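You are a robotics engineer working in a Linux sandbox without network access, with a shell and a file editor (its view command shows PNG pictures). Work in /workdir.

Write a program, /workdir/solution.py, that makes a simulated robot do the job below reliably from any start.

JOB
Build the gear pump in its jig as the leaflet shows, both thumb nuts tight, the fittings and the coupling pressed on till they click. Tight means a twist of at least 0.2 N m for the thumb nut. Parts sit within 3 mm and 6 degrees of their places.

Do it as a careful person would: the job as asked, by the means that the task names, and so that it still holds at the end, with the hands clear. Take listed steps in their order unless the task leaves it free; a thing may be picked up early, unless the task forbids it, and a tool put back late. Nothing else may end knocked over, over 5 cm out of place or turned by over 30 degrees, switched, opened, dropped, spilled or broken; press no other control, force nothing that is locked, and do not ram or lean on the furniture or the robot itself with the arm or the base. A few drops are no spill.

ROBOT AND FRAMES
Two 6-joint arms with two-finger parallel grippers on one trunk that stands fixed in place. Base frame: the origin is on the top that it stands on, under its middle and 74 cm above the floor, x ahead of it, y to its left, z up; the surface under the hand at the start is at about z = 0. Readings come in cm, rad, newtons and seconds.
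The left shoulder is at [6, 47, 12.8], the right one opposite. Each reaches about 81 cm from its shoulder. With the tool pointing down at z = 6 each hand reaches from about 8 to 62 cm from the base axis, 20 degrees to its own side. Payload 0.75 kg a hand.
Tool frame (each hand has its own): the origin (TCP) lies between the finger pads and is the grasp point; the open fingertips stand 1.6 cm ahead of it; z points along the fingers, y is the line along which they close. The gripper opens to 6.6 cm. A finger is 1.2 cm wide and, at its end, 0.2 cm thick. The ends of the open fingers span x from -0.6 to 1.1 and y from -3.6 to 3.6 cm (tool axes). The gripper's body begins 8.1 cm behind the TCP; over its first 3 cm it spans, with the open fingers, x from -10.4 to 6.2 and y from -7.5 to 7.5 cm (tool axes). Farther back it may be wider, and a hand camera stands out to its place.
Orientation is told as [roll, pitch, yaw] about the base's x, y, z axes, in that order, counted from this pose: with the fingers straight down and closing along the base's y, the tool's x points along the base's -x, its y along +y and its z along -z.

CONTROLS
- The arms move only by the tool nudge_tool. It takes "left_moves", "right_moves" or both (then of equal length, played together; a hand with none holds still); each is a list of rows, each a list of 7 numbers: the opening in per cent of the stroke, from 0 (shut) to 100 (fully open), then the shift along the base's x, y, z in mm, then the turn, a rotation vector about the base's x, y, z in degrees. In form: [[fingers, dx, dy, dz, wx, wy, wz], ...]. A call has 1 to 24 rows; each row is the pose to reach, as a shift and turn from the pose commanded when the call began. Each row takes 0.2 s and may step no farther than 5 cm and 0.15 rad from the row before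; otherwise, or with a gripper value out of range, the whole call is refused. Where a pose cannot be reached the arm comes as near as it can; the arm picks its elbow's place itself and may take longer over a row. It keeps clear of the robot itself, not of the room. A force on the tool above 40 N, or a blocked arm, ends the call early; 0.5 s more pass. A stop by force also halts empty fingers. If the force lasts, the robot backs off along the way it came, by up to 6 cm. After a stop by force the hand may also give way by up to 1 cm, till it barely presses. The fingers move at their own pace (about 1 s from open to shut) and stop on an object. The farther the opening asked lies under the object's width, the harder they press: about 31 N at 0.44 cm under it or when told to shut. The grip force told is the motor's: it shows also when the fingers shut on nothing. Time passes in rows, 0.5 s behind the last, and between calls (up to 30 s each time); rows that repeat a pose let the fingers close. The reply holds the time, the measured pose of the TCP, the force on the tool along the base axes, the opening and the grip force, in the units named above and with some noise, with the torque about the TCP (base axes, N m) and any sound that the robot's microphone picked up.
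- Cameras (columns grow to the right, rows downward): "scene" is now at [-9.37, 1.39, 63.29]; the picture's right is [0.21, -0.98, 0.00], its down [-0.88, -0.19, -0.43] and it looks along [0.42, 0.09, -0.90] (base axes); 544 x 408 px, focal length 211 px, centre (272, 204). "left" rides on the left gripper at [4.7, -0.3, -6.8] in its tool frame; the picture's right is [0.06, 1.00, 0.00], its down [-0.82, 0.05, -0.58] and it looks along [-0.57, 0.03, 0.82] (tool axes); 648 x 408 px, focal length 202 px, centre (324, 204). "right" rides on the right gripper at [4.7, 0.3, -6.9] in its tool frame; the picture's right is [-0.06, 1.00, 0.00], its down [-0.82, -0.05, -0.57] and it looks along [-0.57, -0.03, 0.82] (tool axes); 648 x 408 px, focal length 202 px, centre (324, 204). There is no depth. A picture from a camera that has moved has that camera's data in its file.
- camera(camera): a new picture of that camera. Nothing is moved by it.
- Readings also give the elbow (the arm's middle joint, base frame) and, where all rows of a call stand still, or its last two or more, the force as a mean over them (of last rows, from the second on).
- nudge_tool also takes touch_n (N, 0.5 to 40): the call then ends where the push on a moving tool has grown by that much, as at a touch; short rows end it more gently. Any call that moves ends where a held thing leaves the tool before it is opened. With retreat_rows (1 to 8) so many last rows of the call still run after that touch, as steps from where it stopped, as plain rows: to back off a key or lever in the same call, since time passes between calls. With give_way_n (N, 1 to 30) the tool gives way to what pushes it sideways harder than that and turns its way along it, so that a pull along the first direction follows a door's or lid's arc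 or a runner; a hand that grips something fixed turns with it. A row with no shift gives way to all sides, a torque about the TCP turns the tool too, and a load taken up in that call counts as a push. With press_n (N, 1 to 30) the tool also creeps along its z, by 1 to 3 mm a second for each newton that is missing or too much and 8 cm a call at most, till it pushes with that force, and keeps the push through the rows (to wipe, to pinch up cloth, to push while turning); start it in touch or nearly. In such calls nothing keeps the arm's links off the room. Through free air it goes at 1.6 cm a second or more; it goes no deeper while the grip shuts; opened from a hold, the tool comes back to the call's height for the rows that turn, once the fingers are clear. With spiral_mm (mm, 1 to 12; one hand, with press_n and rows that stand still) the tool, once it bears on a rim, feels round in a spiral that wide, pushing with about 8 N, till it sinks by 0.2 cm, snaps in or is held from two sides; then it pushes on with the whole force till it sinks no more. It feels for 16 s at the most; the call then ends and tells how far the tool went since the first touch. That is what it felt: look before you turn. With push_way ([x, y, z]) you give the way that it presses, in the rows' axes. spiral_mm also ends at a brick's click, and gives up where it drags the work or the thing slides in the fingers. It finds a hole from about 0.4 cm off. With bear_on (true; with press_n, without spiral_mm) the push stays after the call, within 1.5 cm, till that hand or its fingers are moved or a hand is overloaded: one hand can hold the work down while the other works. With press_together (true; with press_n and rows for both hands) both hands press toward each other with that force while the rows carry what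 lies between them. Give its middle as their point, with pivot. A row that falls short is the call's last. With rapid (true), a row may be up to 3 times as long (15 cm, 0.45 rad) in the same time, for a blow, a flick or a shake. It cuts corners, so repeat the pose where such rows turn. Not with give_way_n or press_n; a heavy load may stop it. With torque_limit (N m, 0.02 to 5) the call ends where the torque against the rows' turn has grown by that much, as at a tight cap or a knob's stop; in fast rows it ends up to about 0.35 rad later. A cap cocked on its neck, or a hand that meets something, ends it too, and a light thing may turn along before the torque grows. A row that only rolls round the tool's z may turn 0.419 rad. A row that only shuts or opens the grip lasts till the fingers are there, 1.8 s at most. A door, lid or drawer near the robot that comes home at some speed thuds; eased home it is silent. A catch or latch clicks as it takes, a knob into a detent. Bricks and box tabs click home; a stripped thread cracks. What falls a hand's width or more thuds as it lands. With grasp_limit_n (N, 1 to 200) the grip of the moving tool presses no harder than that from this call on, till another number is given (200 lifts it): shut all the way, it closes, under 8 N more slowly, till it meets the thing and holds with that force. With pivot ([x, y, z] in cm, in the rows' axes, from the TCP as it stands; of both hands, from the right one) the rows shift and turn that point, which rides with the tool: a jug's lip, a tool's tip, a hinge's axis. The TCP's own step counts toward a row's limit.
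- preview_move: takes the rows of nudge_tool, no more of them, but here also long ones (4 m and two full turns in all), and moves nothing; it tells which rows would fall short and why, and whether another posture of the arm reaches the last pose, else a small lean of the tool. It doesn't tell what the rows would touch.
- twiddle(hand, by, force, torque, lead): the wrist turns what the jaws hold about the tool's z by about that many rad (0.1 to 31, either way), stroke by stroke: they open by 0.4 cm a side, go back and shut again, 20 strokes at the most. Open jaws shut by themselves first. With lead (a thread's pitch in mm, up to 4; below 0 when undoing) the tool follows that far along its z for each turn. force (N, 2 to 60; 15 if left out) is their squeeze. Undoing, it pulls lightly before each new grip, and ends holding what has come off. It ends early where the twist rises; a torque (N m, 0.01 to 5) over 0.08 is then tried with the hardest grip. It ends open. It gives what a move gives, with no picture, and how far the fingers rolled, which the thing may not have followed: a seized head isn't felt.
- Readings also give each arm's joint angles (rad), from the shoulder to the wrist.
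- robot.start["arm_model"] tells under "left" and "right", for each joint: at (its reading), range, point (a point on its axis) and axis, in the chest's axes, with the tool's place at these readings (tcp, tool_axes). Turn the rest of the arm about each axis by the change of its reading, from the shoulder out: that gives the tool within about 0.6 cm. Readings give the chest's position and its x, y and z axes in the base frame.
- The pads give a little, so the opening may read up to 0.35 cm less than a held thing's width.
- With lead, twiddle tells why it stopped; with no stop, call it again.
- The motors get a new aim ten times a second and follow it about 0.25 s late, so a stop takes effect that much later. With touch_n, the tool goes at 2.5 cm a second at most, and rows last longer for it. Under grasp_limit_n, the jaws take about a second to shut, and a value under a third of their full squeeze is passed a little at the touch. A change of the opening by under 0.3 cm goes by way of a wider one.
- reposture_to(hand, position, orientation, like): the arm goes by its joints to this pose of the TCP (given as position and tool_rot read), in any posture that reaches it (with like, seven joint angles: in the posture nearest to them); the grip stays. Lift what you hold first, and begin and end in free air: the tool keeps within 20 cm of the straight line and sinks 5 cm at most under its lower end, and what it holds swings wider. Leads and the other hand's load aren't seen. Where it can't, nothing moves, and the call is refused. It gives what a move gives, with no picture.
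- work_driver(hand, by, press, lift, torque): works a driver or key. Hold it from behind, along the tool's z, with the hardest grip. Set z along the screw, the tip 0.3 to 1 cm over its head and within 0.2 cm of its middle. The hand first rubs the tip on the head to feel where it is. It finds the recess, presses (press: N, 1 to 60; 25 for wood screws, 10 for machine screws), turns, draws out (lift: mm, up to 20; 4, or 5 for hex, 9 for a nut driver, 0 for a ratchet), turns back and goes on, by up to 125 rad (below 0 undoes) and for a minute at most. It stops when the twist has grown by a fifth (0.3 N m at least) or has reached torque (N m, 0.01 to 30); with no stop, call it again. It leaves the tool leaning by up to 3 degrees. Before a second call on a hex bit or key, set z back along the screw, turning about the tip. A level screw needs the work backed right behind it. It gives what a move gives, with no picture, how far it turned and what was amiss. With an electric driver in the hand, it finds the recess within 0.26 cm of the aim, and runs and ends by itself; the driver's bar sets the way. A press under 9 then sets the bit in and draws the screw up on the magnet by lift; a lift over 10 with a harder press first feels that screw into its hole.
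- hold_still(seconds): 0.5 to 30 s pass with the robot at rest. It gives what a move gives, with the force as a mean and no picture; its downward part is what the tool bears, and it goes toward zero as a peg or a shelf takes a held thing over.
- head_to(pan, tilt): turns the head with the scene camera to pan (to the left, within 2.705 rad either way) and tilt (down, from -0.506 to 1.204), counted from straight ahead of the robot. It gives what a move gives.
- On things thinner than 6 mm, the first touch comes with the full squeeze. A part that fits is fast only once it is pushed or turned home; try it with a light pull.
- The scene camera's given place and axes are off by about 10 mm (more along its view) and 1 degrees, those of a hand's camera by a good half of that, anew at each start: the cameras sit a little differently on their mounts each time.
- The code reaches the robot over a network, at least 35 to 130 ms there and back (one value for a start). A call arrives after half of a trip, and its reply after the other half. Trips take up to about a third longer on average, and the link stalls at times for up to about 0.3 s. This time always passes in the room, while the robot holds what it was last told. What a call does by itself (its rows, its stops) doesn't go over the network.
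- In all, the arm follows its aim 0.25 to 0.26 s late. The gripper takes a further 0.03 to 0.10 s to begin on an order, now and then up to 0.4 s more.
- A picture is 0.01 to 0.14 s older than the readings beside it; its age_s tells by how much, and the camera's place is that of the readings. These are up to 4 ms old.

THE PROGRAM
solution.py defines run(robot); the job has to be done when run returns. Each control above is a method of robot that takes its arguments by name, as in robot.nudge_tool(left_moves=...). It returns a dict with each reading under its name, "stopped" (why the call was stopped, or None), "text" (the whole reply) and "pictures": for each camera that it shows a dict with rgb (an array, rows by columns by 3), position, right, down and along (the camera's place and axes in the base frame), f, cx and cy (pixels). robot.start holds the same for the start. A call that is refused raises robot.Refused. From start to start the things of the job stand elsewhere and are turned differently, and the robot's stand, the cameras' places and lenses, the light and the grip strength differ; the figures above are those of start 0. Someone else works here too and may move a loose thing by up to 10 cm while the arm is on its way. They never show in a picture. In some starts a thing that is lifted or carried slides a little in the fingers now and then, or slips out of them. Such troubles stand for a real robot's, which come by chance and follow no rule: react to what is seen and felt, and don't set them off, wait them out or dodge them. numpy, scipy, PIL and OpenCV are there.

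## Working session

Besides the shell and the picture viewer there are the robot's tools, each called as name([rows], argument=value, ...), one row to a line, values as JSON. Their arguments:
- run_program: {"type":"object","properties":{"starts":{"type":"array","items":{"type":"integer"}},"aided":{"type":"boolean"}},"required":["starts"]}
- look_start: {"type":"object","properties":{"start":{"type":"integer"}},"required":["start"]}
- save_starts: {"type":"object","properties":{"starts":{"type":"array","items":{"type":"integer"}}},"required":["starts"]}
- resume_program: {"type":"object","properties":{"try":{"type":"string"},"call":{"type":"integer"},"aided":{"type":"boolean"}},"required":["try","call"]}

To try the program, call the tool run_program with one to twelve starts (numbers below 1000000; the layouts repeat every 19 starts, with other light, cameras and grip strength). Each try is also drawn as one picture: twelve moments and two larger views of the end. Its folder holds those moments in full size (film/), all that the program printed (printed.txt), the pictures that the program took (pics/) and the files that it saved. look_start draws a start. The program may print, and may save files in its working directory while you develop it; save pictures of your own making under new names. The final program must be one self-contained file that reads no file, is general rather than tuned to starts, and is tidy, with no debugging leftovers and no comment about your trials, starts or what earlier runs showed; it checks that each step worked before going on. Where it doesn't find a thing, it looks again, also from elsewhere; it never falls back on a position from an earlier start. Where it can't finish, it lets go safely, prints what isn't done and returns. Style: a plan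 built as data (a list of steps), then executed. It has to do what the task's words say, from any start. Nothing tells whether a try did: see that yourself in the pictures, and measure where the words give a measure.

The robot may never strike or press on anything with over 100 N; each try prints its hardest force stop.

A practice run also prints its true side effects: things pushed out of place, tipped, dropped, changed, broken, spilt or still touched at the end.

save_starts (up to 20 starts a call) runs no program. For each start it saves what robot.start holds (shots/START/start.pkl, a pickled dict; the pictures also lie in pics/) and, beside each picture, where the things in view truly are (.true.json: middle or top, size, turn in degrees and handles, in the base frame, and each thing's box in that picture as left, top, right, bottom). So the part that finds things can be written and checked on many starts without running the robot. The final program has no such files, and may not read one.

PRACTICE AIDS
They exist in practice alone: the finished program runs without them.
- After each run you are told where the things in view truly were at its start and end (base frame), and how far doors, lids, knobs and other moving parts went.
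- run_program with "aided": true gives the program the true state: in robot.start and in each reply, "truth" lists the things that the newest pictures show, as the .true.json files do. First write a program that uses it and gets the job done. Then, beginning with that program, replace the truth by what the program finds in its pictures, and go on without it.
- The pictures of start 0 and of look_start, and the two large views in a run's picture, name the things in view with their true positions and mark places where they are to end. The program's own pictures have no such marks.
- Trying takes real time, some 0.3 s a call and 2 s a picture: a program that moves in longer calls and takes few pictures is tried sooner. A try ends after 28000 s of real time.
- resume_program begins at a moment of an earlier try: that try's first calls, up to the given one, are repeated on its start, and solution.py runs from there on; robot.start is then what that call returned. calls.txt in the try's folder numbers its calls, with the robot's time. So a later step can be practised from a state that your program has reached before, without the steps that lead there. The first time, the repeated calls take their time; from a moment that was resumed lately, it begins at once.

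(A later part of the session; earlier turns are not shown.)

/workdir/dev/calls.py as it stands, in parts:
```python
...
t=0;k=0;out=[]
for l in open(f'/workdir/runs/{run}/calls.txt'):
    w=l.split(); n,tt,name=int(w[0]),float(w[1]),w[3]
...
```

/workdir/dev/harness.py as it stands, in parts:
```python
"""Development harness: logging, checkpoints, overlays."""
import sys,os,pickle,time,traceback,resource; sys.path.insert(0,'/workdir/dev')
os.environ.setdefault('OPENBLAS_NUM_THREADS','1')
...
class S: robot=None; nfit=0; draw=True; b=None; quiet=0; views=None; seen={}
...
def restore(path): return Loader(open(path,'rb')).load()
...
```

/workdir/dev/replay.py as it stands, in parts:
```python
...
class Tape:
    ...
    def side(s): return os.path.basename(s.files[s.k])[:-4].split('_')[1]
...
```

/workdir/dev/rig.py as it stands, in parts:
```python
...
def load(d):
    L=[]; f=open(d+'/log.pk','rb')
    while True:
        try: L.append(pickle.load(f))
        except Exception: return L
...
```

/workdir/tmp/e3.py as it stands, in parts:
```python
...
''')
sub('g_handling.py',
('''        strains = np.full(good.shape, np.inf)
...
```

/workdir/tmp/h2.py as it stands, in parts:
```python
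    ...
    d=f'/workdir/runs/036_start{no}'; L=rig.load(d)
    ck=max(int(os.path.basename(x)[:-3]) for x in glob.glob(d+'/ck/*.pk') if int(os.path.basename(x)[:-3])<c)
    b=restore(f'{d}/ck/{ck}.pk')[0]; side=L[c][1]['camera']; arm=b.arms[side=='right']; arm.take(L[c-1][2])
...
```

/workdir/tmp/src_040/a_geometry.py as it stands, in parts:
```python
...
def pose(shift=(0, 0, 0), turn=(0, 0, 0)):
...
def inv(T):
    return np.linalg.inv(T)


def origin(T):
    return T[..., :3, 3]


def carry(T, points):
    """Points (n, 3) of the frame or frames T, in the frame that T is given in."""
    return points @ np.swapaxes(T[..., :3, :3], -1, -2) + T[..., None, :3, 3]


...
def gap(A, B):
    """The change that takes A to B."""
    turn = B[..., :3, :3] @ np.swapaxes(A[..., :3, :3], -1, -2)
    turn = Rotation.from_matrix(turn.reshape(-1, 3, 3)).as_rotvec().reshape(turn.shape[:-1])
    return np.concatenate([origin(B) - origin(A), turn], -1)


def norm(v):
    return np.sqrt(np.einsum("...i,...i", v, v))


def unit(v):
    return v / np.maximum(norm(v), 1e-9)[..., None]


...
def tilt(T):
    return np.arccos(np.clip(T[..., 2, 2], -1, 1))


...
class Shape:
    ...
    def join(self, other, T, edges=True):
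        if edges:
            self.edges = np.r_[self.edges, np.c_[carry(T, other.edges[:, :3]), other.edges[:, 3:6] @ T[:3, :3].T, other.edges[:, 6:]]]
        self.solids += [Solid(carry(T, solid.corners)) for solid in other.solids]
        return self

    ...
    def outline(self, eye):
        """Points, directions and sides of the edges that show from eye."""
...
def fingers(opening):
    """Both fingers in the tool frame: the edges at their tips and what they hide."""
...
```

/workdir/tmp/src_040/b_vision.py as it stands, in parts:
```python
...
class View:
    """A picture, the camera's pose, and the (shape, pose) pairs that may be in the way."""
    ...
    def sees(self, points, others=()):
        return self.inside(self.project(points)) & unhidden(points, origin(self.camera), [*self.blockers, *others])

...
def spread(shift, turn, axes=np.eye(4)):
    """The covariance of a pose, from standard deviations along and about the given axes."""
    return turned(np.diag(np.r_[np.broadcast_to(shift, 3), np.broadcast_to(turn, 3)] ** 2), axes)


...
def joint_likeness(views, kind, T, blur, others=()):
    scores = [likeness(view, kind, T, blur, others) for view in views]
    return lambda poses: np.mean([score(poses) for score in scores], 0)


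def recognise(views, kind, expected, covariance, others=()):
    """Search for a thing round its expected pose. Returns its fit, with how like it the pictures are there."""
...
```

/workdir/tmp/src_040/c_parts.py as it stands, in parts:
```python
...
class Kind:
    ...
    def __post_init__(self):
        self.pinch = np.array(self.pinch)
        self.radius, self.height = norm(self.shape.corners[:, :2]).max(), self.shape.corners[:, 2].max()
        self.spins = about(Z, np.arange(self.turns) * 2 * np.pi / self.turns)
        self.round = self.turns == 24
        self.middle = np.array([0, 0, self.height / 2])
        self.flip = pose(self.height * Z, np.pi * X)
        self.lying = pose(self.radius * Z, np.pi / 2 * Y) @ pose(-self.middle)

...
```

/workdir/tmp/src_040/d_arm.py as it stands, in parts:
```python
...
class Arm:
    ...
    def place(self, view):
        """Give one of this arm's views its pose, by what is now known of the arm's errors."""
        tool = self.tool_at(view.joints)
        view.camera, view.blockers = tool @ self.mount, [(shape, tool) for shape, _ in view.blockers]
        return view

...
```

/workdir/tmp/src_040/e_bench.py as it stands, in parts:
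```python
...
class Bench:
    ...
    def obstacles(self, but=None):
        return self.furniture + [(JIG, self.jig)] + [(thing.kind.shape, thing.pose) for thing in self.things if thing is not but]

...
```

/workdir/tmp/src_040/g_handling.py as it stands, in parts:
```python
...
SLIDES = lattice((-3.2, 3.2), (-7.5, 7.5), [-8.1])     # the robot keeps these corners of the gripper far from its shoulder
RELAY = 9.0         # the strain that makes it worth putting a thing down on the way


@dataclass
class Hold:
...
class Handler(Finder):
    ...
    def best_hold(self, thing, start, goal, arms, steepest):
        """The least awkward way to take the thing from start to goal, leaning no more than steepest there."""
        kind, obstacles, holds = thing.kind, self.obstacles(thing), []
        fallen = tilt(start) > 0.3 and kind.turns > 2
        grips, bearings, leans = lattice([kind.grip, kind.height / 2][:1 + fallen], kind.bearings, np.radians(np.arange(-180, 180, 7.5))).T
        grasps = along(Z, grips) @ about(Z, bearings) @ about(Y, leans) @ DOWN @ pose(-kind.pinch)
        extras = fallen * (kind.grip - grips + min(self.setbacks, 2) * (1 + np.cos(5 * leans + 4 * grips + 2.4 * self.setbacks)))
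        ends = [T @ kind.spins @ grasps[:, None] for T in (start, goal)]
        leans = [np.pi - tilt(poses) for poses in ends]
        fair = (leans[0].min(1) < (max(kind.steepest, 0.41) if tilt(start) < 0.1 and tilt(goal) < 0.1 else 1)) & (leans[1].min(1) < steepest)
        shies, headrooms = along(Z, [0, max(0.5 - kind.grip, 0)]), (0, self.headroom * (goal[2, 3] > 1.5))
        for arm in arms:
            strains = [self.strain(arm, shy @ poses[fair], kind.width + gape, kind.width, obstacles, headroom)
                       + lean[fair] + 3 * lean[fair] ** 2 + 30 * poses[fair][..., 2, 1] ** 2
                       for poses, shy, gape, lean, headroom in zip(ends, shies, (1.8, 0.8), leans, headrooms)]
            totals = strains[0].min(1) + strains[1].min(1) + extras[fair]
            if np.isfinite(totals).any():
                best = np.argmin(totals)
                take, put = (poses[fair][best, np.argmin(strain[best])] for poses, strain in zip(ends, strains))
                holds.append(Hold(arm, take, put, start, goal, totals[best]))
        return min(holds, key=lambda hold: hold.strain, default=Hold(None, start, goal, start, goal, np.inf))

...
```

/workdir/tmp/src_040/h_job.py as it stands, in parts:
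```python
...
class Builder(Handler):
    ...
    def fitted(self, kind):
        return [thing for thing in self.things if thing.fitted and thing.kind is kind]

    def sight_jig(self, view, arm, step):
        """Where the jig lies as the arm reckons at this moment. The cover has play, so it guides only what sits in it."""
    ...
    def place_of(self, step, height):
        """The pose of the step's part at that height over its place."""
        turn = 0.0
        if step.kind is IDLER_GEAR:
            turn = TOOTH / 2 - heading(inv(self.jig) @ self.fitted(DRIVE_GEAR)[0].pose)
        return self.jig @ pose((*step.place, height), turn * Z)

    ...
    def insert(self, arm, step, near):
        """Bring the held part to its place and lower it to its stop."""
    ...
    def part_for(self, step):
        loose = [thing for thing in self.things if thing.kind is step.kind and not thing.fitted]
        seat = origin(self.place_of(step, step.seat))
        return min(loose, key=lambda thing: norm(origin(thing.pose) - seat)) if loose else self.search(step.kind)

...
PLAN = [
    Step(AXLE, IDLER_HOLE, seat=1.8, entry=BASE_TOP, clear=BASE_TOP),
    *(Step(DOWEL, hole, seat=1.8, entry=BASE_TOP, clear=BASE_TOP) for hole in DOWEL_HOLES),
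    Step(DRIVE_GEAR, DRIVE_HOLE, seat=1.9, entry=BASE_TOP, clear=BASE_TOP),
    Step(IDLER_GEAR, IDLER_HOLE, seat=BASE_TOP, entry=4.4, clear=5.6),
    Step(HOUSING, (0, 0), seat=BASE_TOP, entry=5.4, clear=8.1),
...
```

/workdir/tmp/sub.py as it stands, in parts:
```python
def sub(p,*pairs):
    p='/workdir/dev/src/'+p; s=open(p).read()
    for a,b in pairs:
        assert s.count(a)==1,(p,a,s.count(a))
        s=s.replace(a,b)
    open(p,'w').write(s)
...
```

View /workdir/tmp/a.png

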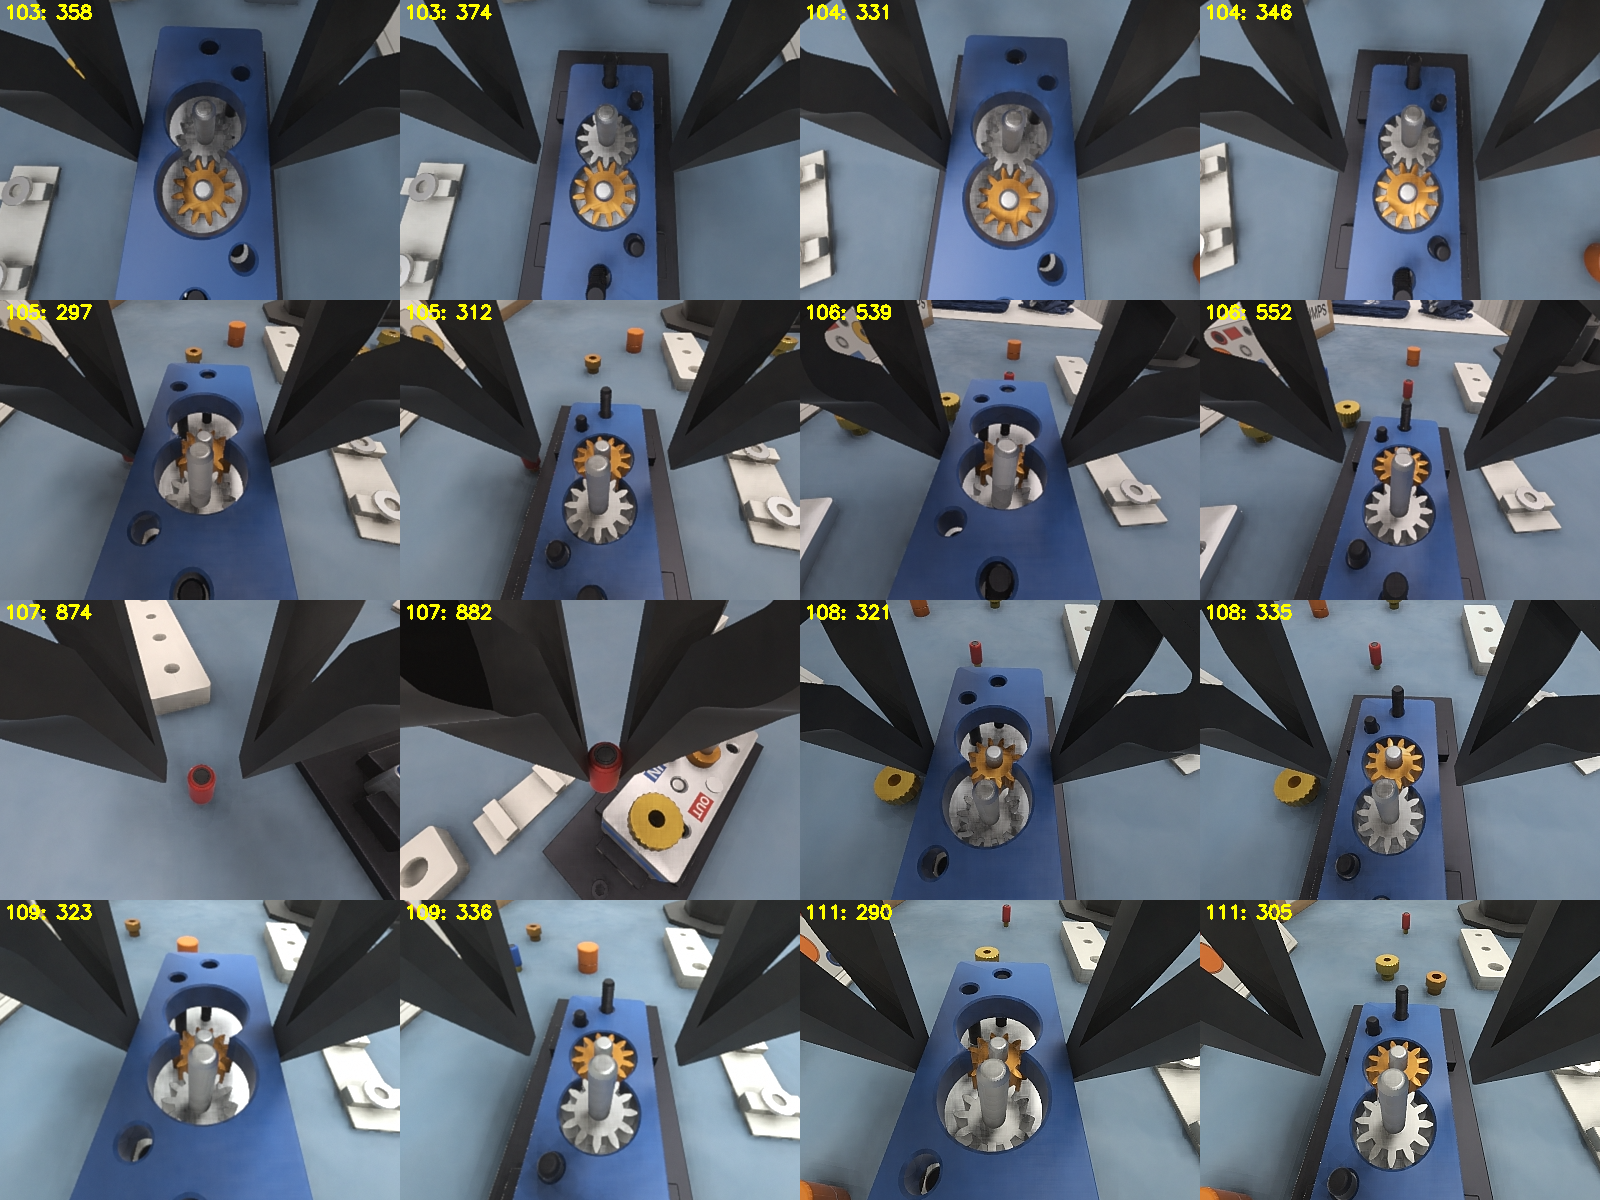

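```bash
cd /workdir && cat > tmp/z.py <<'EOF'
import cv2,numpy as np,sys,json
ims=[]
for n in (169,177,182,187,205,212,222):
    f=f'/workdir/runs/041_start102/pics/{n}_right.png'
    im=cv2.imread(f)[::-1,::-1]; j=json.load(open(f[:-4]+'.json'))
    c=im[170:260,280:370] if n!=169 else im[170:260,280:370]
    c=(255*(c/255.)**0.55).astype(np.uint8)
    c=cv2.resize(c,(400,400),interpolation=cv2.INTER_CUBIC); cv2.putText(c,str(n),(4,18),0,0.6,(0,255,255),2); ims.append(c)
    print(n,j['position'],j['along'])
import glob,os
fs=sorted(glob.glob('/workdir/runs/041_start107/pics/*.png'),key=lambda f:int(os.path.basename(f).split('_')[0]))
area=[(lambda im:((im[...,0]>2.4*im[...,2]+8)&(im[...,0]>1.5*im[...,1])&(im[...,0]>80)).sum())(cv2.imread(f).astype(np.float32)) for f in fs]
area=np.array(area); i=np.flatnonzero(area>0.55*np.sort(area)[-3])[-1]; print(fs[i+1])
ims.append(cv2.resize(cv2.imread(fs[i+1])[::-1,::-1][50:390,154:494],(400,400)))
cv2.imwrite('/workdir/tmp/a.png',np.vstack([np.hstack(ims[i:i+4]) for i in (0,4)]))
EOF
./py tmp/z.py; for k in 83 88 89 92 96 97 98 99 100 101; do grep -E "hold (dowel|idler axle)" runs/040_start$k/dbg.txt | awk 'NR%2==0' | sed -e "s/^/$k/" | cut -c1-120; done
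```

```text
169 [15.18, 18.17, 14.75] [-0.1515, -0.2076, -0.9664]
177 [23.6, -17.1, 21.56] [0.1853, 0.0283, -0.9823]
182 [28.01, -10.47, 21.24] [0.1738, 0.0125, -0.9847]
187 [28.76, -10.17, 15.91] [0.0623, -0.006, -0.998]
205 [28.97, -10.19, 21.9] [0.066, -0.0139, -0.9977]
212 [29.45, -9.83, 17.04] [-0.0134, -0.0315, -0.9994]
222 [29.77, -9.84, 17.16] [-0.0261, -0.0388, -0.9989]
/workdir/runs/041_start107/pics/882_right.png
83  hold idler axle [34.0 7.2 -0.1] -> [27.2 -7.3 1.8] left 0.4 leans 8 7 yaws 120 105
83  hold dowel [14.4 14.0 0.5] -> [28.7 -1.9 1.8] left 0.2 leans 0 0 yaws 110 135
83  hold dowel [14.0 17.9 0.3] -> [28.8 -9.7 1.8] right 3.8 leans 23 22 yaws -100 15
88  hold idler axle [25.0 -5.4 -0.2] -> [37.0 -7.1 1.8] right 0.0 leans 0 0 yaws -105 -120
88  hold dowel [26.3 21.5 0.4] -> [38.6 -1.7 1.8] left 1.3 leans 8 7 yaws 135 135
88  hold dowel [26.2 25.7 0.4] -> [38.6 -9.5 1.8] left 5.6 leans 22 22 yaws 135 -75
89  hold idler axle [17.9 4.8 -0.1] -> [26.4 2.5 1.8] left 0.0 leans 0 0 yaws 105 105
89  hold dowel [18.8 27.9 0.5] -> [28.0 7.9 1.8] left 0.2 leans 0 0 yaws 121 135
89  hold dowel [19.5 32.0 0.6] -> [28.0 0.1 1.8] left 1.0 leans 0 0 yaws 136 -150
92  hold idler axle [12.5 35.9 -0.1] -> [26.9 -7.1 1.8] left 3.5 leans 15 15 yaws 120 1
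92  hold dowel [17.1 21.3 0.5] -> [28.4 -1.7 1.8] left 0.2 leans 0 0 yaws 115 136
92  hold dowel [17.6 25.5 0.4] -> [28.5 -9.5 1.8] left 3.6 leans 15 15 yaws 145 76
96  hold idler axle [11.9 -1.4 -0.1] -> [31.9 -2.6 1.8] right 0.1 leans 0 0 yaws -150 -120
96  hold dowel [22.7 27.3 0.5] -> [33.5 2.8 1.8] left 0.3 leans 0 0 yaws 131 135
96  hold dowel [21.8 31.2 0.5] -> [33.5 -5.0 1.8] left 2.9 leans 8 7 yaws 131 -90
97  hold idler axle [27.4 30.4 -0.0] -> [36.8 -7.4 1.8] left 2.0 leans 22 22 yaws 150 -90
97  hold dowel [24.6 16.8 0.4] -> [38.4 -2.0 1.8] left 1.4 leans 8 7 yaws 119 135
97  hold dowel [23.5 20.9 0.5] -> [38.4 -9.8 1.8] left 5.4 leans 22 22 yaws 134 -75
98  hold idler axle [24.6 14.0 -0.1] -> [26.4 -2.4 1.8] left 0.0 leans 0 0 yaws 120 105
98  hold dowel [12.4 27.7 0.4] -> [28.0 3.0 1.8] left 0.3 leans 0 0 yaws 113 135
98  hold dowel [10.8 31.4 0.4] -> [28.0 -4.8 1.8] left 1.3 leans 0 0 yaws 113 -150
99  hold idler axle [45.3 -3.1 -0.1] -> [36.9 -7.3 1.8] right 0.5 leans 8 7 yaws -135 -120
99  hold dowel [15.2 7.4 0.4] -> [38.4 -1.9 1.8] right 0.4 leans 0 0 yaws -97 135
99  hold dowel [16.7 11.2 0.4] -> [38.5 -9.7 1.8] right 1.7 leans 8 7 yaws 53 -150
100  hold idler axle [1.8 27.7 -0.2] -> [26.6 -7.6 1.8] left 0.4 leans 7 7 yaws 75 105
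100  hold dowel [20.3 18.3 0.5] -> [28.2 -2.1 1.8] left 0.2 leans 0 0 yaws 117 135
100  hold dowel [19.5 22.2 0.4] -> [28.2 -9.9 1.8] left 3.6 leans 15 15 yaws 117 -90
101  hold idler axle [43.9 6.4 -0.0] -> [36.6 -7.9 1.8] left 1.8 leans 23 22 yaws 135 119
101  hold dowel [16.5 17.3 0.4] -> [38.3 -2.5 1.8] left 1.3 leans 7 7 yaws 106 134
101  hold dowel [16.4 21.5 0.4] -> [38.1 -10.3 1.8] left 5.4 leans 23 22 yaws 121 -76
```

View /workdir/tmp/a.png

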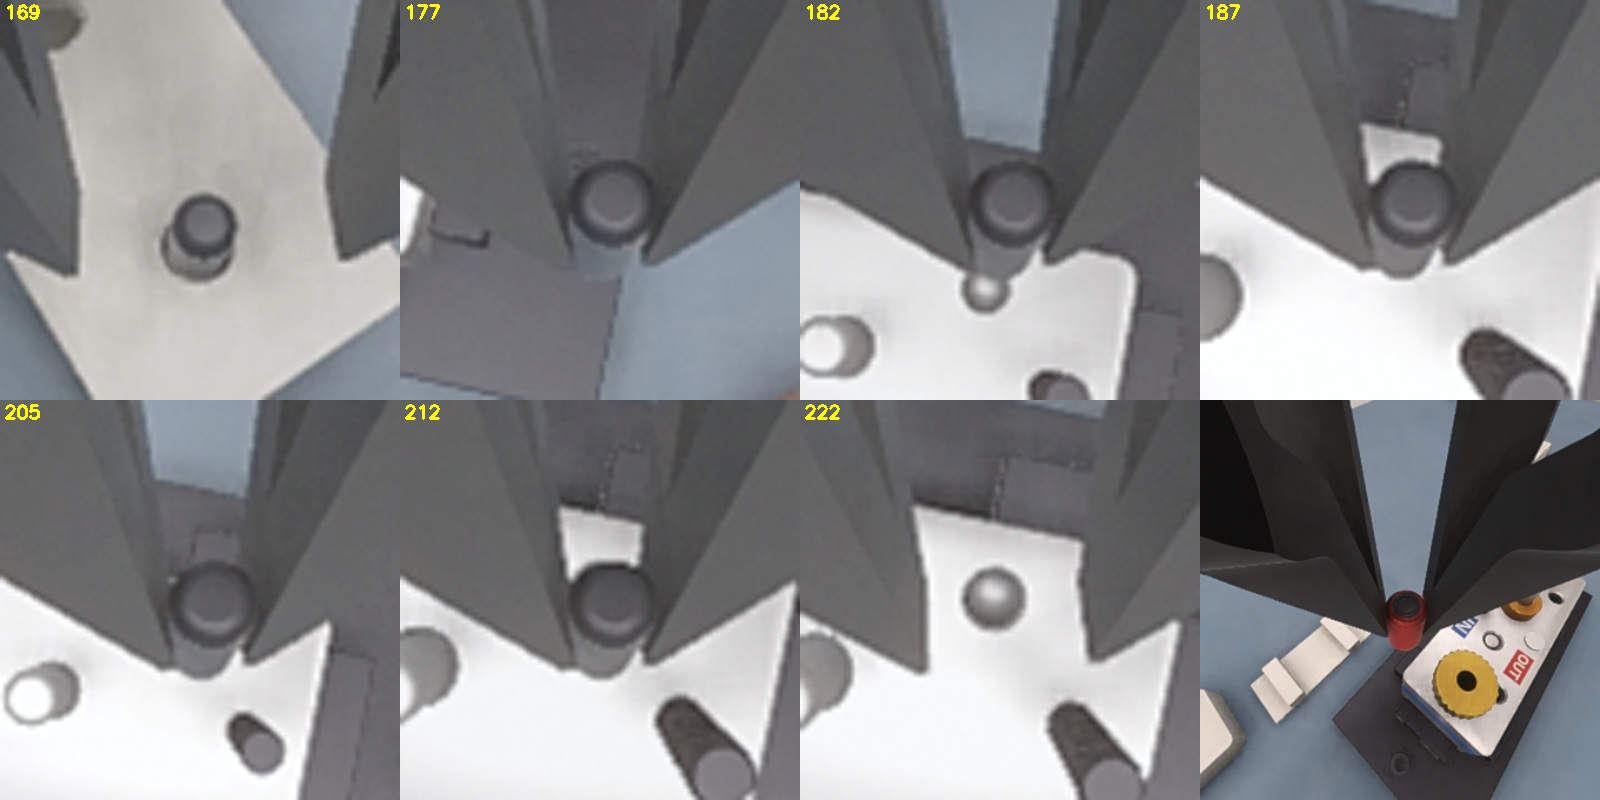

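```bash
cd /workdir && sed -n 120,200p dev/harness.py; ls runs/040_start96 | head -40; ls runs/040_start96/*/ | head -30; sed -n 1,80p dev/rig.py
```

```text
        if o is S.robot: return 'robot'
        if o is ROUGH: return 'rough'
        if isinstance(o,Kind): return 'k:'+o.name
class Loader(pickle.Unpickler):
    def persistent_load(s,i): return S.robot if i=='robot' else ROUGH if i=='rough' else next(k for k in [*KINDS.values(),LEAFLET,CARTON,STAND] if 'k:'+k.name==i)
def pickled(o):
    import io; s=io.BytesIO(); Saver(s).dump(o); return s.getvalue()
def unpickled(d):
    import io; return Loader(io.BytesIO(d)).load()
def save(b,tag):
    os.makedirs('ck',exist_ok=True); Saver(open(f'ck/{S.robot.n}.pk','wb')).dump((b,tag)); say(f'== c{S.robot.n} {tag} t {max(a.reply["t"] for a in b.arms):.0f} cpu {time.process_time():.0f} {time.strftime("%H:%M")}')
def restore(path): return Loader(open(path,'rb')).load()
def tell(b,kind):
    base=base_true()
    for t in getattr(S.robot,'now',[]):
        if KINDS.get(t['name']) is kind and norm(np.array(t['centre'][:2])-base[:2])<8: say('  TRUTH',t['name'],f(np.array(t['centre'][:2])-base[:2]),'z',t['foot_top_z'],'yaw',t['yaw'],'tilt',t['tilt'])
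def inject(robot,drops):
    """Let the part go on the way: drops maps a step's number to the number of the call after the grasp."""
    S.count=None; S.step=None
    wrap(Builder,'carry_out',lambda *a: None,lambda b,step: setattr(S,'step',PLAN.index(step)))
    wrap(Handler,'grasp',lambda r,b,*a: setattr(S,'count',drops.pop(S.step,None)))
    nudge=robot.nudge_tool
    def nudge_tool(**kw):
        if S.count is not None:
            S.count-=1
            if S.count<0:
                S.count=None; key=[k for k in kw if k.endswith('moves')][0]; arm=S.b.arms[key[0]=='r']
                if arm.load:
                    rows=kw[key]; k=int(np.random.default_rng(robot.n).integers(len(rows))); g=min(100,100*(arm.load.kind.width+.8)/6.6)
                    rows=rows[:k]+[[g,*r[1:]] for r in (rows[k:]+rows[-1:]*2)[:3]]
                    r=nudge(**{key:rows}); say(f'INJECTED c{robot.n} drop of',arm.load.kind.name,'at',r[arm.side+'_position'])
                    return dict(nudge(**{key:[[0.,0,0,0,0,0,0]]}),stopped='slip')
        return nudge(**kw)
    robot.nudge_tool=nudge_tool
def main(robot,drops=None):
    robot=rig.Proxy(robot); install(robot)
    if drops: inject(robot,drops)
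    pump.run(robot)
calls.txt
ck
dbg.txt
film
film.png
fits
gauge
insp
log.pk
pics
printed.txt
solution.py
runs/040_start96/ck/:
101.pk
134.pk
169.pk
202.pk
243.pk
280.pk
320.pk
350.pk
381.pk
421.pk
528.pk
608.pk
64.pk
646.pk
683.pk
727.pk
863.pk

runs/040_start96/film/:
00_0s.png
01_36s.png
02_104s.png
03_176s.png
04_244s.png
05_343s.png
06_526s.png
07_724s.png
08_894s.png
09_1046s.png
"""Logging proxy for development."""
import pickle,time,sys,os,numpy as np
def slim(r): return {k:v for k,v in r.items() if k not in('pictures','text') and (k!='truth' or r.get('pictures'))}
class Proxy:
    def __init__(s,robot):
        s._r=robot; s.start=robot.start; s.Refused=robot.Refused; s.seen={}; s.n=0; s.f=open('log.pk','wb'); s.tag=''
        s._note(robot.start); pickle.dump(('start',{},slim(robot.start),''),s.f)
    def _note(s,r):
        if r.get('truth'):
            s.now=r['truth']
            for t in s.now: s.seen[(t['name'],round(t['centre'][0]),round(t['centre'][1]))]=t
    def __getattr__(s,name):
        fn=getattr(s._r,name)
        def call(**kw):
            s.n+=1
            w=time.time(); r=fn(**kw); s._note(r); s.last=r; s.tag=(w,time.time())
            pickle.dump((name,kw,slim(r),s.tag),s.f); s.f.flush()
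            return r
        return call
def load(d):
    L=[]; f=open(d+'/log.pk','rb')
    while True:
        try: L.append(pickle.load(f))
        except Exception: return L
LOG=None
def say(*a,**k):
    global LOG
    if LOG is None: LOG=open('dbg.txt','w')
    print(*a,file=LOG,flush=True,**k)
np.set_printoptions(precision=2,suppress=True,linewidth=200)
def start_no():
    return int(os.path.basename(os.getcwd()).split('start')[1])
def all_truth(n):
    import json; th={}
    for c in ['scene','right','left']:
        for t in json.load(open(f'/workdir/shots/{n%19}/pics/000_{c}.true.json'))['things']: th[(t['name'],round(t['centre'][0]),round(t['centre'][1]))]=t
    return th
```

```bash
cd /workdir && cat > tmp/absent.py <<'EOF'
import sys,glob,os,json; sys.path.insert(0,'/workdir/dev')
from harness import *
no=lambda f:int(os.path.basename(f).split('_')[0].split('.')[0])
class R: Refused=Exception
S.robot=R()
rows=[]
EXPOSED={1:[1,2,3],2:[2,3],3:[3],4:[4],7:[7,8,9],8:[8,9],9:[9,10,11],10:[10,11,12,13,14],11:[11,12,13,14],12:[12,13,14],13:[13,14],14:[14]}
for run in sorted(glob.glob('/workdir/runs/0[34][06]_start*'))[int(sys.argv[1])::2]:
    if not os.path.isdir(run+'/ck') or '030_' in run: continue
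    pics=sorted(glob.glob(run+'/pics/*.png'),key=no)[3:]
    cams=[int(l.split()[0]) for l in open(run+'/calls.txt') if l.split()[3]=='camera']
    for ck in sorted(glob.glob(run+'/ck/*.pk'),key=no):
        try: b,tag=restore(ck)
        except Exception as e: continue
        if not tag[0].isdigit() or no(ck) not in cams: continue
        k=int(tag.split()[0])
        if k==0: continue
        fpic=pics[cams.index(no(ck))]; side=fpic[:-4].split('_')[-1]
        if side=='scene': continue
        arm=b.arms[side=='right']
        p=json.load(open(fpic[:-4]+'.json')); p['rgb']=cv2.imread(fpic)[:,:,::-1].copy()
        view=View(p,pose(),[(fingers(arm.opening),pose())],getattr(arm,'mat',None)); view.joints=arm.joints; arm.place(view)
        shift=b.sight_jig(view,arm,PLAN[k-1])@inv(b.jig)
        for j in [k-1]+EXPOSED.get(k,[]):
            step=PLAN[j]
            if j==k-1:
                thing=min(b.fitted(step.kind),key=lambda t:norm(origin(t.pose)-origin(b.place_of(step,step.seat)))); T=shift@thing.pose
            else: thing=None; T=shift@b.place_of(step,step.seat)
            others=b.obstacles(thing)
            pts=step.kind.shape.outline(origin(inv(T)@view.camera))[0]; vis=view.sees(carry(T,pts),others).mean()
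            if vis<0.3 and j!=k-1: continue
            found=recognise([view],step.kind,T,spread(0.12,0.02),others)
            bare=joint_likeness([view],step.kind.bare(),found.pose,0.8,others)(found.pose[None])[0]
            ang=np.arccos(unit(origin(view.camera)-carry(T,step.kind.middle[None])[0])[2])
            rows.append((step.kind.name,j==k-1,found.merit,bare,found.support,ang,vis,norm(origin(T)-origin(view.camera)),os.path.basename(run),no(fpic),norm(gap(T,found.pose)[:2])))
pickle.dump(rows,open(f'/workdir/tmp/absent{sys.argv[1]}.pk','wb'))
EOF
(./py tmp/absent.py 0 & ./py tmp/absent.py 1; wait) 2>&1 | tail -5
cat > tmp/absent2.py <<'EOF'
import pickle,numpy as np
rows=sum((pickle.load(open(f'/workdir/tmp/absent{i}.pk','rb')) for i in (0,1)),[])
for name in dict.fromkeys(r[0] for r in rows):
    for pres in (True,False):
        a=np.array([r[2:8] for r in rows if r[0]==name and r[1]==pres])
        if len(a): print(f'{name:15}','here ' if pres else 'EMPTY',f'{len(a):3}',*[lab+' '+'/'.join('%.2f'%x for x in np.percentile(a[:,i],[0,10,50,90,100])) for i,lab in enumerate(('merit','bare','sup','ang'))])
EOF
./py tmp/absent2.py
```

```text
idler axle      here   19 merit 0.69/0.73/1.04/1.09/1.11 bare 0.53/0.55/0.71/0.76/0.81 sup 0.37/0.61/0.68/0.83/0.87 ang 0.05/0.16/0.34/0.55/0.63
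dowel           here   38 merit 0.68/0.95/1.28/1.48/1.51 bare 0.56/0.68/0.79/0.91/0.95 sup 0.70/0.76/0.84/0.93/1.00 ang 0.03/0.08/0.34/0.51/0.73
dowel           EMPTY  37 merit -0.12/0.01/0.41/1.14/1.32 bare -0.03/-0.00/0.15/0.82/0.87 sup 0.00/0.08/0.24/0.86/0.94 ang 0.17/0.21/0.40/0.70/0.80
drive gear      here   19 merit 0.48/0.65/0.81/0.92/0.96 bare 0.39/0.46/0.51/0.60/0.63 sup 0.65/0.69/0.74/0.84/0.88 ang 0.27/0.28/0.31/0.50/0.56
drive gear      EMPTY  54 merit -0.01/0.21/0.35/0.44/0.47 bare -0.10/-0.03/0.03/0.09/0.14 sup 0.01/0.06/0.13/0.22/0.39 ang 0.12/0.29/0.50/0.64/0.89
idler gear      here   19 merit 0.85/0.91/1.00/1.06/1.08 bare 0.49/0.54/0.63/0.66/0.70 sup 0.36/0.51/0.69/0.84/0.86 ang 0.24/0.32/0.40/0.52/0.62
idler gear      EMPTY  19 merit -0.06/-0.01/0.03/0.13/0.15 bare -0.06/-0.01/0.03/0.13/0.15 sup 0.09/0.10/0.12/0.18/0.19 ang 0.15/0.21/0.43/0.60/0.67
housing         here   19 merit 1.30/1.33/1.38/1.42/1.43 bare 0.81/0.83/0.85/0.89/0.89 sup 0.67/0.72/0.78/0.83/0.85 ang 0.14/0.15/0.38/0.53/0.63
cover           here   19 merit 1.40/1.42/1.48/1.58/1.60 bare 0.86/0.90/0.93/0.95/0.96 sup 0.74/0.76/0.82/0.89/0.90 ang 0.12/0.13/0.36/0.48/0.53
washer          here   38 merit 0.70/0.74/1.02/1.12/1.14 bare 0.53/0.58/0.71/0.79/0.82 sup 0.67/0.73/0.88/0.95/0.98 ang 0.32/0.36/0.40/0.43/0.48
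washer          EMPTY  39 merit 0.28/0.41/0.58/0.73/0.83 bare -0.02/0.15/0.28/0.42/0.48 sup 0.05/0.18/0.34/0.55/0.64 ang 0.01/0.10/0.55/0.84/0.92
bush            here   19 merit 1.11/1.16/1.21/1.32/1.35 bare 0.70/0.73/0.77/0.82/0.84 sup 0.69/0.81/0.88/0.93/0.96 ang 0.35/0.36/0.40/0.44/0.51
bush            EMPTY  36 merit 0.22/0.27/0.34/0.42/0.45 bare 0.22/0.27/0.34/0.42/0.45 sup 0.21/0.25/0.32/0.42/0.57 ang 0.09/0.20/0.29/0.64/0.81
thumb nut       here   38 merit 1.12/1.19/1.32/1.46/1.48 bare 0.71/0.77/0.81/0.87/0.88 sup 0.74/0.78/0.83/0.89/0.93 ang 0.30/0.34/0.37/0.43/0.46
thumb nut       EMPTY  63 merit -0.02/0.03/0.21/0.31/0.38 bare -0.02/0.03/0.21/0.31/0.38 sup 0.06/0.14/0.26/0.37/0.52 ang 0.19/0.38/0.49/0.82/1.02
inlet fitting   here   19 merit 1.06/1.13/1.21/1.26/1.29 bare 0.74/0.80/0.84/0.87/0.89 sup 0.93/0.94/0.98/1.00/1.00 ang 0.24/0.32/0.36/0.42/0.46
inlet fitting   EMPTY  53 merit 0.05/0.14/0.34/0.64/0.72 bare 0.04/0.14/0.29/0.64/0.75 sup 0.17/0.20/0.39/0.53/0.65 ang 0.09/0.20/0.36/0.58/0.66
outlet fitting  here   19 merit 1.15/1.18/1.20/1.23/1.24 bare 0.76/0.77/0.79/0.81/0.82 sup 0.87/0.95/0.98/1.00/1.00 ang 0.31/0.33/0.38/0.41/0.42
outlet fitting  EMPTY  42 merit -0.09/-0.00/0.16/0.40/0.83 bare -0.06/0.02/0.17/0.36/0.43 sup 0.03/0.19/0.34/0.50/0.74 ang 0.08/0.26/0.47/0.63/0.69
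coupling        EMPTY  86 merit 0.11/0.20/0.34/0.47/0.55 bare -0.01/0.20/0.33/0.45/0.57 sup 0.21/0.27/0.37/0.50/0.62 ang 0.13/0.20/0.56/0.66/0.76
```

```bash
cd /workdir && cat > tmp/absent3.py <<'EOF'
import pickle,numpy as np
rows=sum((pickle.load(open(f'/workdir/tmp/absent{i}.pk','rb')) for i in (0,1)),[])
for r in sorted([r for r in rows if r[0]=='dowel' and not r[1] and r[2]>0.4],key=lambda r:r[5]): print('merit %.2f bare %.2f sup %.2f ang %.2f vis %.2f dist %.1f'%r[2:8],r[8],r[9],'shift %.2f'%r[10])
print()
for r in sorted([r for r in rows if r[1] and (r[3]<0.56 or r[4]<0.62)],key=lambda r:r[0]): print(r[0],'merit %.2f bare %.2f sup %.2f ang %.2f vis %.2f dist %.1f'%r[2:8],r[8],r[9],'shift %.2f'%r[10])
print()
for r in sorted([r for r in rows if r[0]=='washer' and not r[1] and r[3]>0.35],key=lambda r:r[5]): print('merit %.2f bare %.2f sup %.2f ang %.2f vis %.2f dist %.1f'%r[2:8],r[8],r[9],'shift %.2f'%r[10])
EOF
./py tmp/absent3.py
```

```text
merit 1.31 bare 0.87 sup 0.93 ang 0.17 vis 0.62 dist 13.6 036_start89 314 shift 0.27
merit 0.99 bare 0.81 sup 0.94 ang 0.19 vis 0.63 dist 15.9 036_start92 117 shift 0.27
merit 1.05 bare 0.85 sup 0.91 ang 0.19 vis 0.65 dist 14.9 040_start92 119 shift 0.28
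merit 0.90 bare 0.87 sup 0.91 ang 0.19 vis 0.63 dist 14.4 040_start97 115 shift 0.29
merit 1.32 bare 0.83 sup 0.81 ang 0.22 vis 0.65 dist 15.0 040_start98 116 shift 0.34
merit 1.28 bare 0.79 sup 0.83 ang 0.26 vis 0.60 dist 13.6 040_start89 116 shift 0.40
merit 1.26 bare 0.76 sup 0.82 ang 0.27 vis 0.60 dist 13.8 040_start100 118 shift 0.41
merit 0.95 bare 0.75 sup 0.83 ang 0.28 vis 0.63 dist 15.7 036_start90 122 shift 0.43
merit 1.06 bare 0.76 sup 0.83 ang 0.28 vis 0.32 dist 12.9 040_start83 115 shift 0.44
merit 0.77 bare 0.77 sup 0.82 ang 0.30 vis 0.62 dist 13.9 036_start93 117 shift 0.45
merit 0.83 bare 0.72 sup 0.76 ang 0.31 vis 0.63 dist 14.9 036_start94 118 shift 0.47
merit 0.76 bare 0.70 sup 0.78 ang 0.34 vis 0.60 dist 14.6 036_start95 202 shift 0.51
merit 0.95 bare 0.73 sup 0.83 ang 0.34 vis 0.62 dist 14.4 040_start88 121 shift 0.50
merit 0.47 bare -0.03 sup 0.23 ang 0.35 vis 0.62 dist 14.0 040_start96 123 shift 0.38
merit 0.57 bare 0.02 sup 0.19 ang 0.37 vis 0.60 dist 13.6 040_start99 115 shift 0.33
merit 0.61 bare 0.06 sup 0.25 ang 0.40 vis 0.63 dist 13.1 036_start91 124 shift 0.23
merit 0.46 bare 0.12 sup 0.12 ang 0.47 vis 0.60 dist 12.1 040_start101 121 shift 0.03
merit 0.42 bare -0.03 sup 0.16 ang 0.50 vis 0.63 dist 13.2 036_start85 115 shift 0.10
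merit 0.41 bare 0.00 sup 0.08 ang 0.73 vis 0.35 dist 16.3 040_start99 115 shift 0.30

drive gear merit 0.81 bare 0.48 sup 0.72 ang 0.32 vis 1.00 dist 16.8 036_start88 297 shift 0.05
drive gear merit 0.67 bare 0.39 sup 0.69 ang 0.36 vis 1.00 dist 16.7 036_start90 233 shift 0.06
drive gear merit 0.83 bare 0.53 sup 0.75 ang 0.30 vis 1.00 dist 17.0 036_start92 236 shift 0.10
drive gear merit 0.80 bare 0.51 sup 0.79 ang 0.56 vis 1.00 dist 16.6 036_start94 228 shift 0.09
drive gear merit 0.84 bare 0.51 sup 0.72 ang 0.29 vis 1.00 dist 15.7 040_start83 231 shift 0.01
drive gear merit 0.80 bare 0.49 sup 0.74 ang 0.30 vis 1.00 dist 16.6 040_start89 223 shift 0.07
drive gear merit 0.78 bare 0.50 sup 0.74 ang 0.31 vis 1.00 dist 16.4 040_start96 232 shift 0.07
drive gear merit 0.84 bare 0.53 sup 0.66 ang 0.28 vis 1.00 dist 16.7 040_start98 249 shift 0.06
drive gear merit 0.85 bare 0.56 sup 0.72 ang 0.31 vis 1.00 dist 16.5 036_start89 451 shift 0.04
drive gear merit 0.58 bare 0.56 sup 0.84 ang 0.47 vis 1.00 dist 16.4 036_start91 295 shift 0.11
drive gear merit 0.48 bare 0.48 sup 0.77 ang 0.30 vis 0.99 dist 16.1 036_start93 224 shift 0.08
drive gear merit 0.81 bare 0.51 sup 0.74 ang 0.31 vis 1.00 dist 17.1 036_start95 322 shift 0.02
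drive gear merit 0.76 bare 0.46 sup 0.71 ang 0.27 vis 1.00 dist 17.8 040_start92 231 shift 0.02
drive gear merit 0.79 bare 0.52 sup 0.77 ang 0.39 vis 1.00 dist 16.8 040_start97 229 shift 0.09
drive gear merit 0.74 bare 0.45 sup 0.65 ang 0.28 vis 1.00 dist 16.1 040_start99 224 shift 0.07
idler axle merit 0.74 bare 0.54 sup 0.63 ang 0.33 vis 0.73 dist 14.4 036_start88 123 shift 0.05
idler axle merit 0.83 bare 0.53 sup 0.37 ang 0.16 vis 0.72 dist 15.9 036_start92 117 shift 0.01
idler axle merit 0.69 bare 0.56 sup 0.66 ang 0.34 vis 0.71 dist 14.4 040_start88 121 shift 0.03
idler axle merit 0.85 bare 0.55 sup 0.51 ang 0.15 vis 0.72 dist 14.8 040_start92 119 shift 0.09
idler gear merit 0.91 bare 0.55 sup 0.86 ang 0.62 vis 0.75 dist 11.8 036_start88 341 shift 0.08
idler gear merit 1.02 bare 0.70 sup 0.56 ang 0.24 vis 0.80 dist 11.2 040_start83 362 shift 0.04
idler gear merit 1.00 bare 0.61 sup 0.47 ang 0.37 vis 0.79 dist 12.0 040_start89 270 shift 0.03
idler gear merit 0.90 bare 0.49 sup 0.36 ang 0.38 vis 0.77 dist 11.9 040_start96 276 shift 0.09
idler gear merit 0.98 bare 0.59 sup 0.53 ang 0.40 vis 0.79 dist 11.9 036_start89 532 shift 0.13
idler gear merit 0.85 bare 0.51 sup 0.52 ang 0.41 vis 0.84 dist 13.0 036_start95 358 shift 0.11
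idler gear merit 1.02 bare 0.63 sup 0.61 ang 0.50 vis 0.70 dist 12.4 040_start92 274 shift 0.02
washer merit 0.76 bare 0.55 sup 0.85 ang 0.41 vis 0.43 dist 11.3 036_start88 471 shift 0.07
washer merit 0.87 bare 0.55 sup 0.67 ang 0.35 vis 0.54 dist 11.1 036_start93 384 shift 0.01
washer merit 0.73 bare 0.53 sup 0.80 ang 0.37 vis 0.43 dist 11.9 040_start88 409 shift 0.05
washer merit 0.78 bare 0.54 sup 0.67 ang 0.40 vis 0.54 dist 11.8 040_start88 440 shift 0.10

merit 0.66 bare 0.36 sup 0.39 ang 0.16 vis 0.51 dist 10.3 040_start96 357 shift 0.15
merit 0.72 bare 0.37 sup 0.40 ang 0.55 vis 0.52 dist 13.9 036_start88 431 shift 0.16
merit 0.82 bare 0.47 sup 0.58 ang 0.55 vis 0.41 dist 14.6 040_start88 375 shift 0.16
merit 0.75 bare 0.40 sup 0.46 ang 0.58 vis 0.64 dist 13.9 036_start94 367 shift 0.15
merit 0.83 bare 0.48 sup 0.55 ang 0.58 vis 0.48 dist 12.5 036_start93 346 shift 0.18
merit 0.77 bare 0.42 sup 0.33 ang 0.71 vis 0.38 dist 15.1 036_start92 440 shift 0.18
merit 0.72 bare 0.40 sup 0.35 ang 0.75 vis 0.34 dist 14.2 040_start98 405 shift 0.18
merit 0.72 bare 0.43 sup 0.64 ang 0.78 vis 0.38 dist 13.9 036_start89 613 shift 0.19
merit 0.73 bare 0.40 sup 0.33 ang 0.80 vis 0.38 dist 13.9 040_start89 353 shift 0.18
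merit 0.65 bare 0.35 sup 0.47 ang 0.86 vis 0.44 dist 14.9 036_start90 360 shift 0.15
merit 0.72 bare 0.42 sup 0.59 ang 0.92 vis 0.43 dist 18.8 036_start92 475 shift 0.13
```

```bash
cd /workdir/tmp && cat > e.py <<'EOF'
from sub import *
sub('g_handling.py',
("""        extras = fallen * (kind.grip - grips + min(self.setbacks, 2) * (1 + np.cos(5 * leans + 4 * grips + 2.4 * self.setbacks)))
""","""        extras = fallen * (kind.grip - grips + min(self.setbacks, 2) * (1 + np.cos(5 * leans + 4 * grips + 2.4 * self.setbacks)))
        slants = norm(unit(origin(grasps @ arms[0].mount) - np.outer(grips, Z))[:, :2])
        extras += kind.slim * END_ON * np.maximum(1 - slants / SLANT, 0)
"""),
("""RELAY = 9.0         # the strain that makes it worth putting a thing down on the way
""","""RELAY = 9.0         # the strain that makes it worth putting a thing down on the way
SLANT = 0.3         # a slim thing is made out well only from this far off its axis
END_ON = 5.0        # the strain of holding one so that it points at the camera
"""))
sub('c_parts.py',("""        self.round = self.turns == 24
""","""        self.round, self.slim = self.turns == 24, self.radius < 0.7
"""))
EOF
../py e.py && cd .. && ./py dev/build.py && cat > tmp/alt.py <<'EOF'
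import sys,glob,os,json; sys.path.insert(0,'/workdir/dev')
from harness import *
no=lambda f:int(os.path.basename(f).split('_')[0].split('.')[0])
class R: Refused=Exception
S.robot=R()
for run in sorted(glob.glob('/workdir/runs/036_start*')+glob.glob('/workdir/runs/040_start*'))[int(sys.argv[1])::2]:
    for ck in sorted(glob.glob(run+'/ck/*.pk'),key=no):
        try: b,tag=restore(ck)
        except Exception as e: continue
        if not tag[0].isdigit(): continue
        k=int(tag.split()[0]); step=PLAN[k]
        if not step.kind.slim: continue
        b.headroom=step.clear+1.2-step.stop; b.setbacks=0
        thing=b.part_for(step); goal=b.place_of(step,step.stop); out=[]
        for w in (0,5,10):
            pump.END_ON=w
            h=b.best_hold(thing,thing.pose,goal,b.arms,step.kind.steepest)
            if h.arm is None: out.append('none'); continue
            cam=origin(h.put@h.arm.mount)-origin(goal)-step.kind.grip*Z
            sl=norm(unit(cam)[:2]); pen=w*max(1-sl/0.3,0)
            out.append(f'{h.arm.side[0]} {h.strain-pen:4.1f}+{pen:.1f} lean {180-57.3*tilt(h.put):2.0f} slant {sl:.2f}')
            if w==0 and sl>0.3: break
        if len(out)>1: print(os.path.basename(run),k,' | '.join(out),flush=True)
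EOF
(./py tmp/alt.py 0 & ./py tmp/alt.py 1; wait) 2>&1 | sort
```

```text
036_start85 2 l  5.4+0.0 lean 22 slant 0.08 | l  5.7+0.0 lean 30 slant 0.83 | l  5.7+0.0 lean 30 slant 0.83
036_start88 2 l  5.6+0.0 lean 22 slant 0.11 | l  5.9+0.0 lean 30 slant 0.85 | l  5.9+0.0 lean 30 slant 0.85
036_start91 2 l  5.3+0.0 lean 22 slant 0.06 | l  5.7+0.0 lean 30 slant 0.82 | l  5.7+0.0 lean 30 slant 0.82
036_start92 0 l  3.3+0.0 lean 15 slant 0.20 | l  3.3+1.6 lean 15 slant 0.20 | l  3.3+3.2 lean 15 slant 0.20
040_start100 2 l  3.6+0.0 lean 15 slant 0.28 | l  4.0+0.0 lean 15 slant 0.72 | l  4.0+0.0 lean 15 slant 0.72
040_start101 2 l  5.4+0.0 lean 22 slant 0.06 | l  5.7+0.0 lean 30 slant 0.82 | l  5.7+0.0 lean 30 slant 0.82
040_start88 2 l  5.6+0.0 lean 22 slant 0.11 | l  5.8+0.0 lean 30 slant 0.85 | l  5.8+0.0 lean 30 slant 0.85
040_start92 0 l  3.4+0.0 lean 15 slant 0.20 | l  3.4+1.6 lean 15 slant 0.20 | l  3.4+3.2 lean 15 slant 0.20
040_start97 0 l  2.0+0.0 lean 22 slant 0.05 | l  2.0+0.0 lean 22 slant 0.74 | l  2.0+0.0 lean 22 slant 0.74
040_start97 2 l  5.3+0.0 lean 22 slant 0.05 | l  5.8+0.0 lean 30 slant 0.82 | l  5.8+0.0 lean 30 slant 0.82
040_start99 2 r  1.8+0.0 lean  7 slant 0.30 | r  1.7+0.1 lean  7 slant 0.30 | r  1.6+0.1 lean  7 slant 0.30
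```

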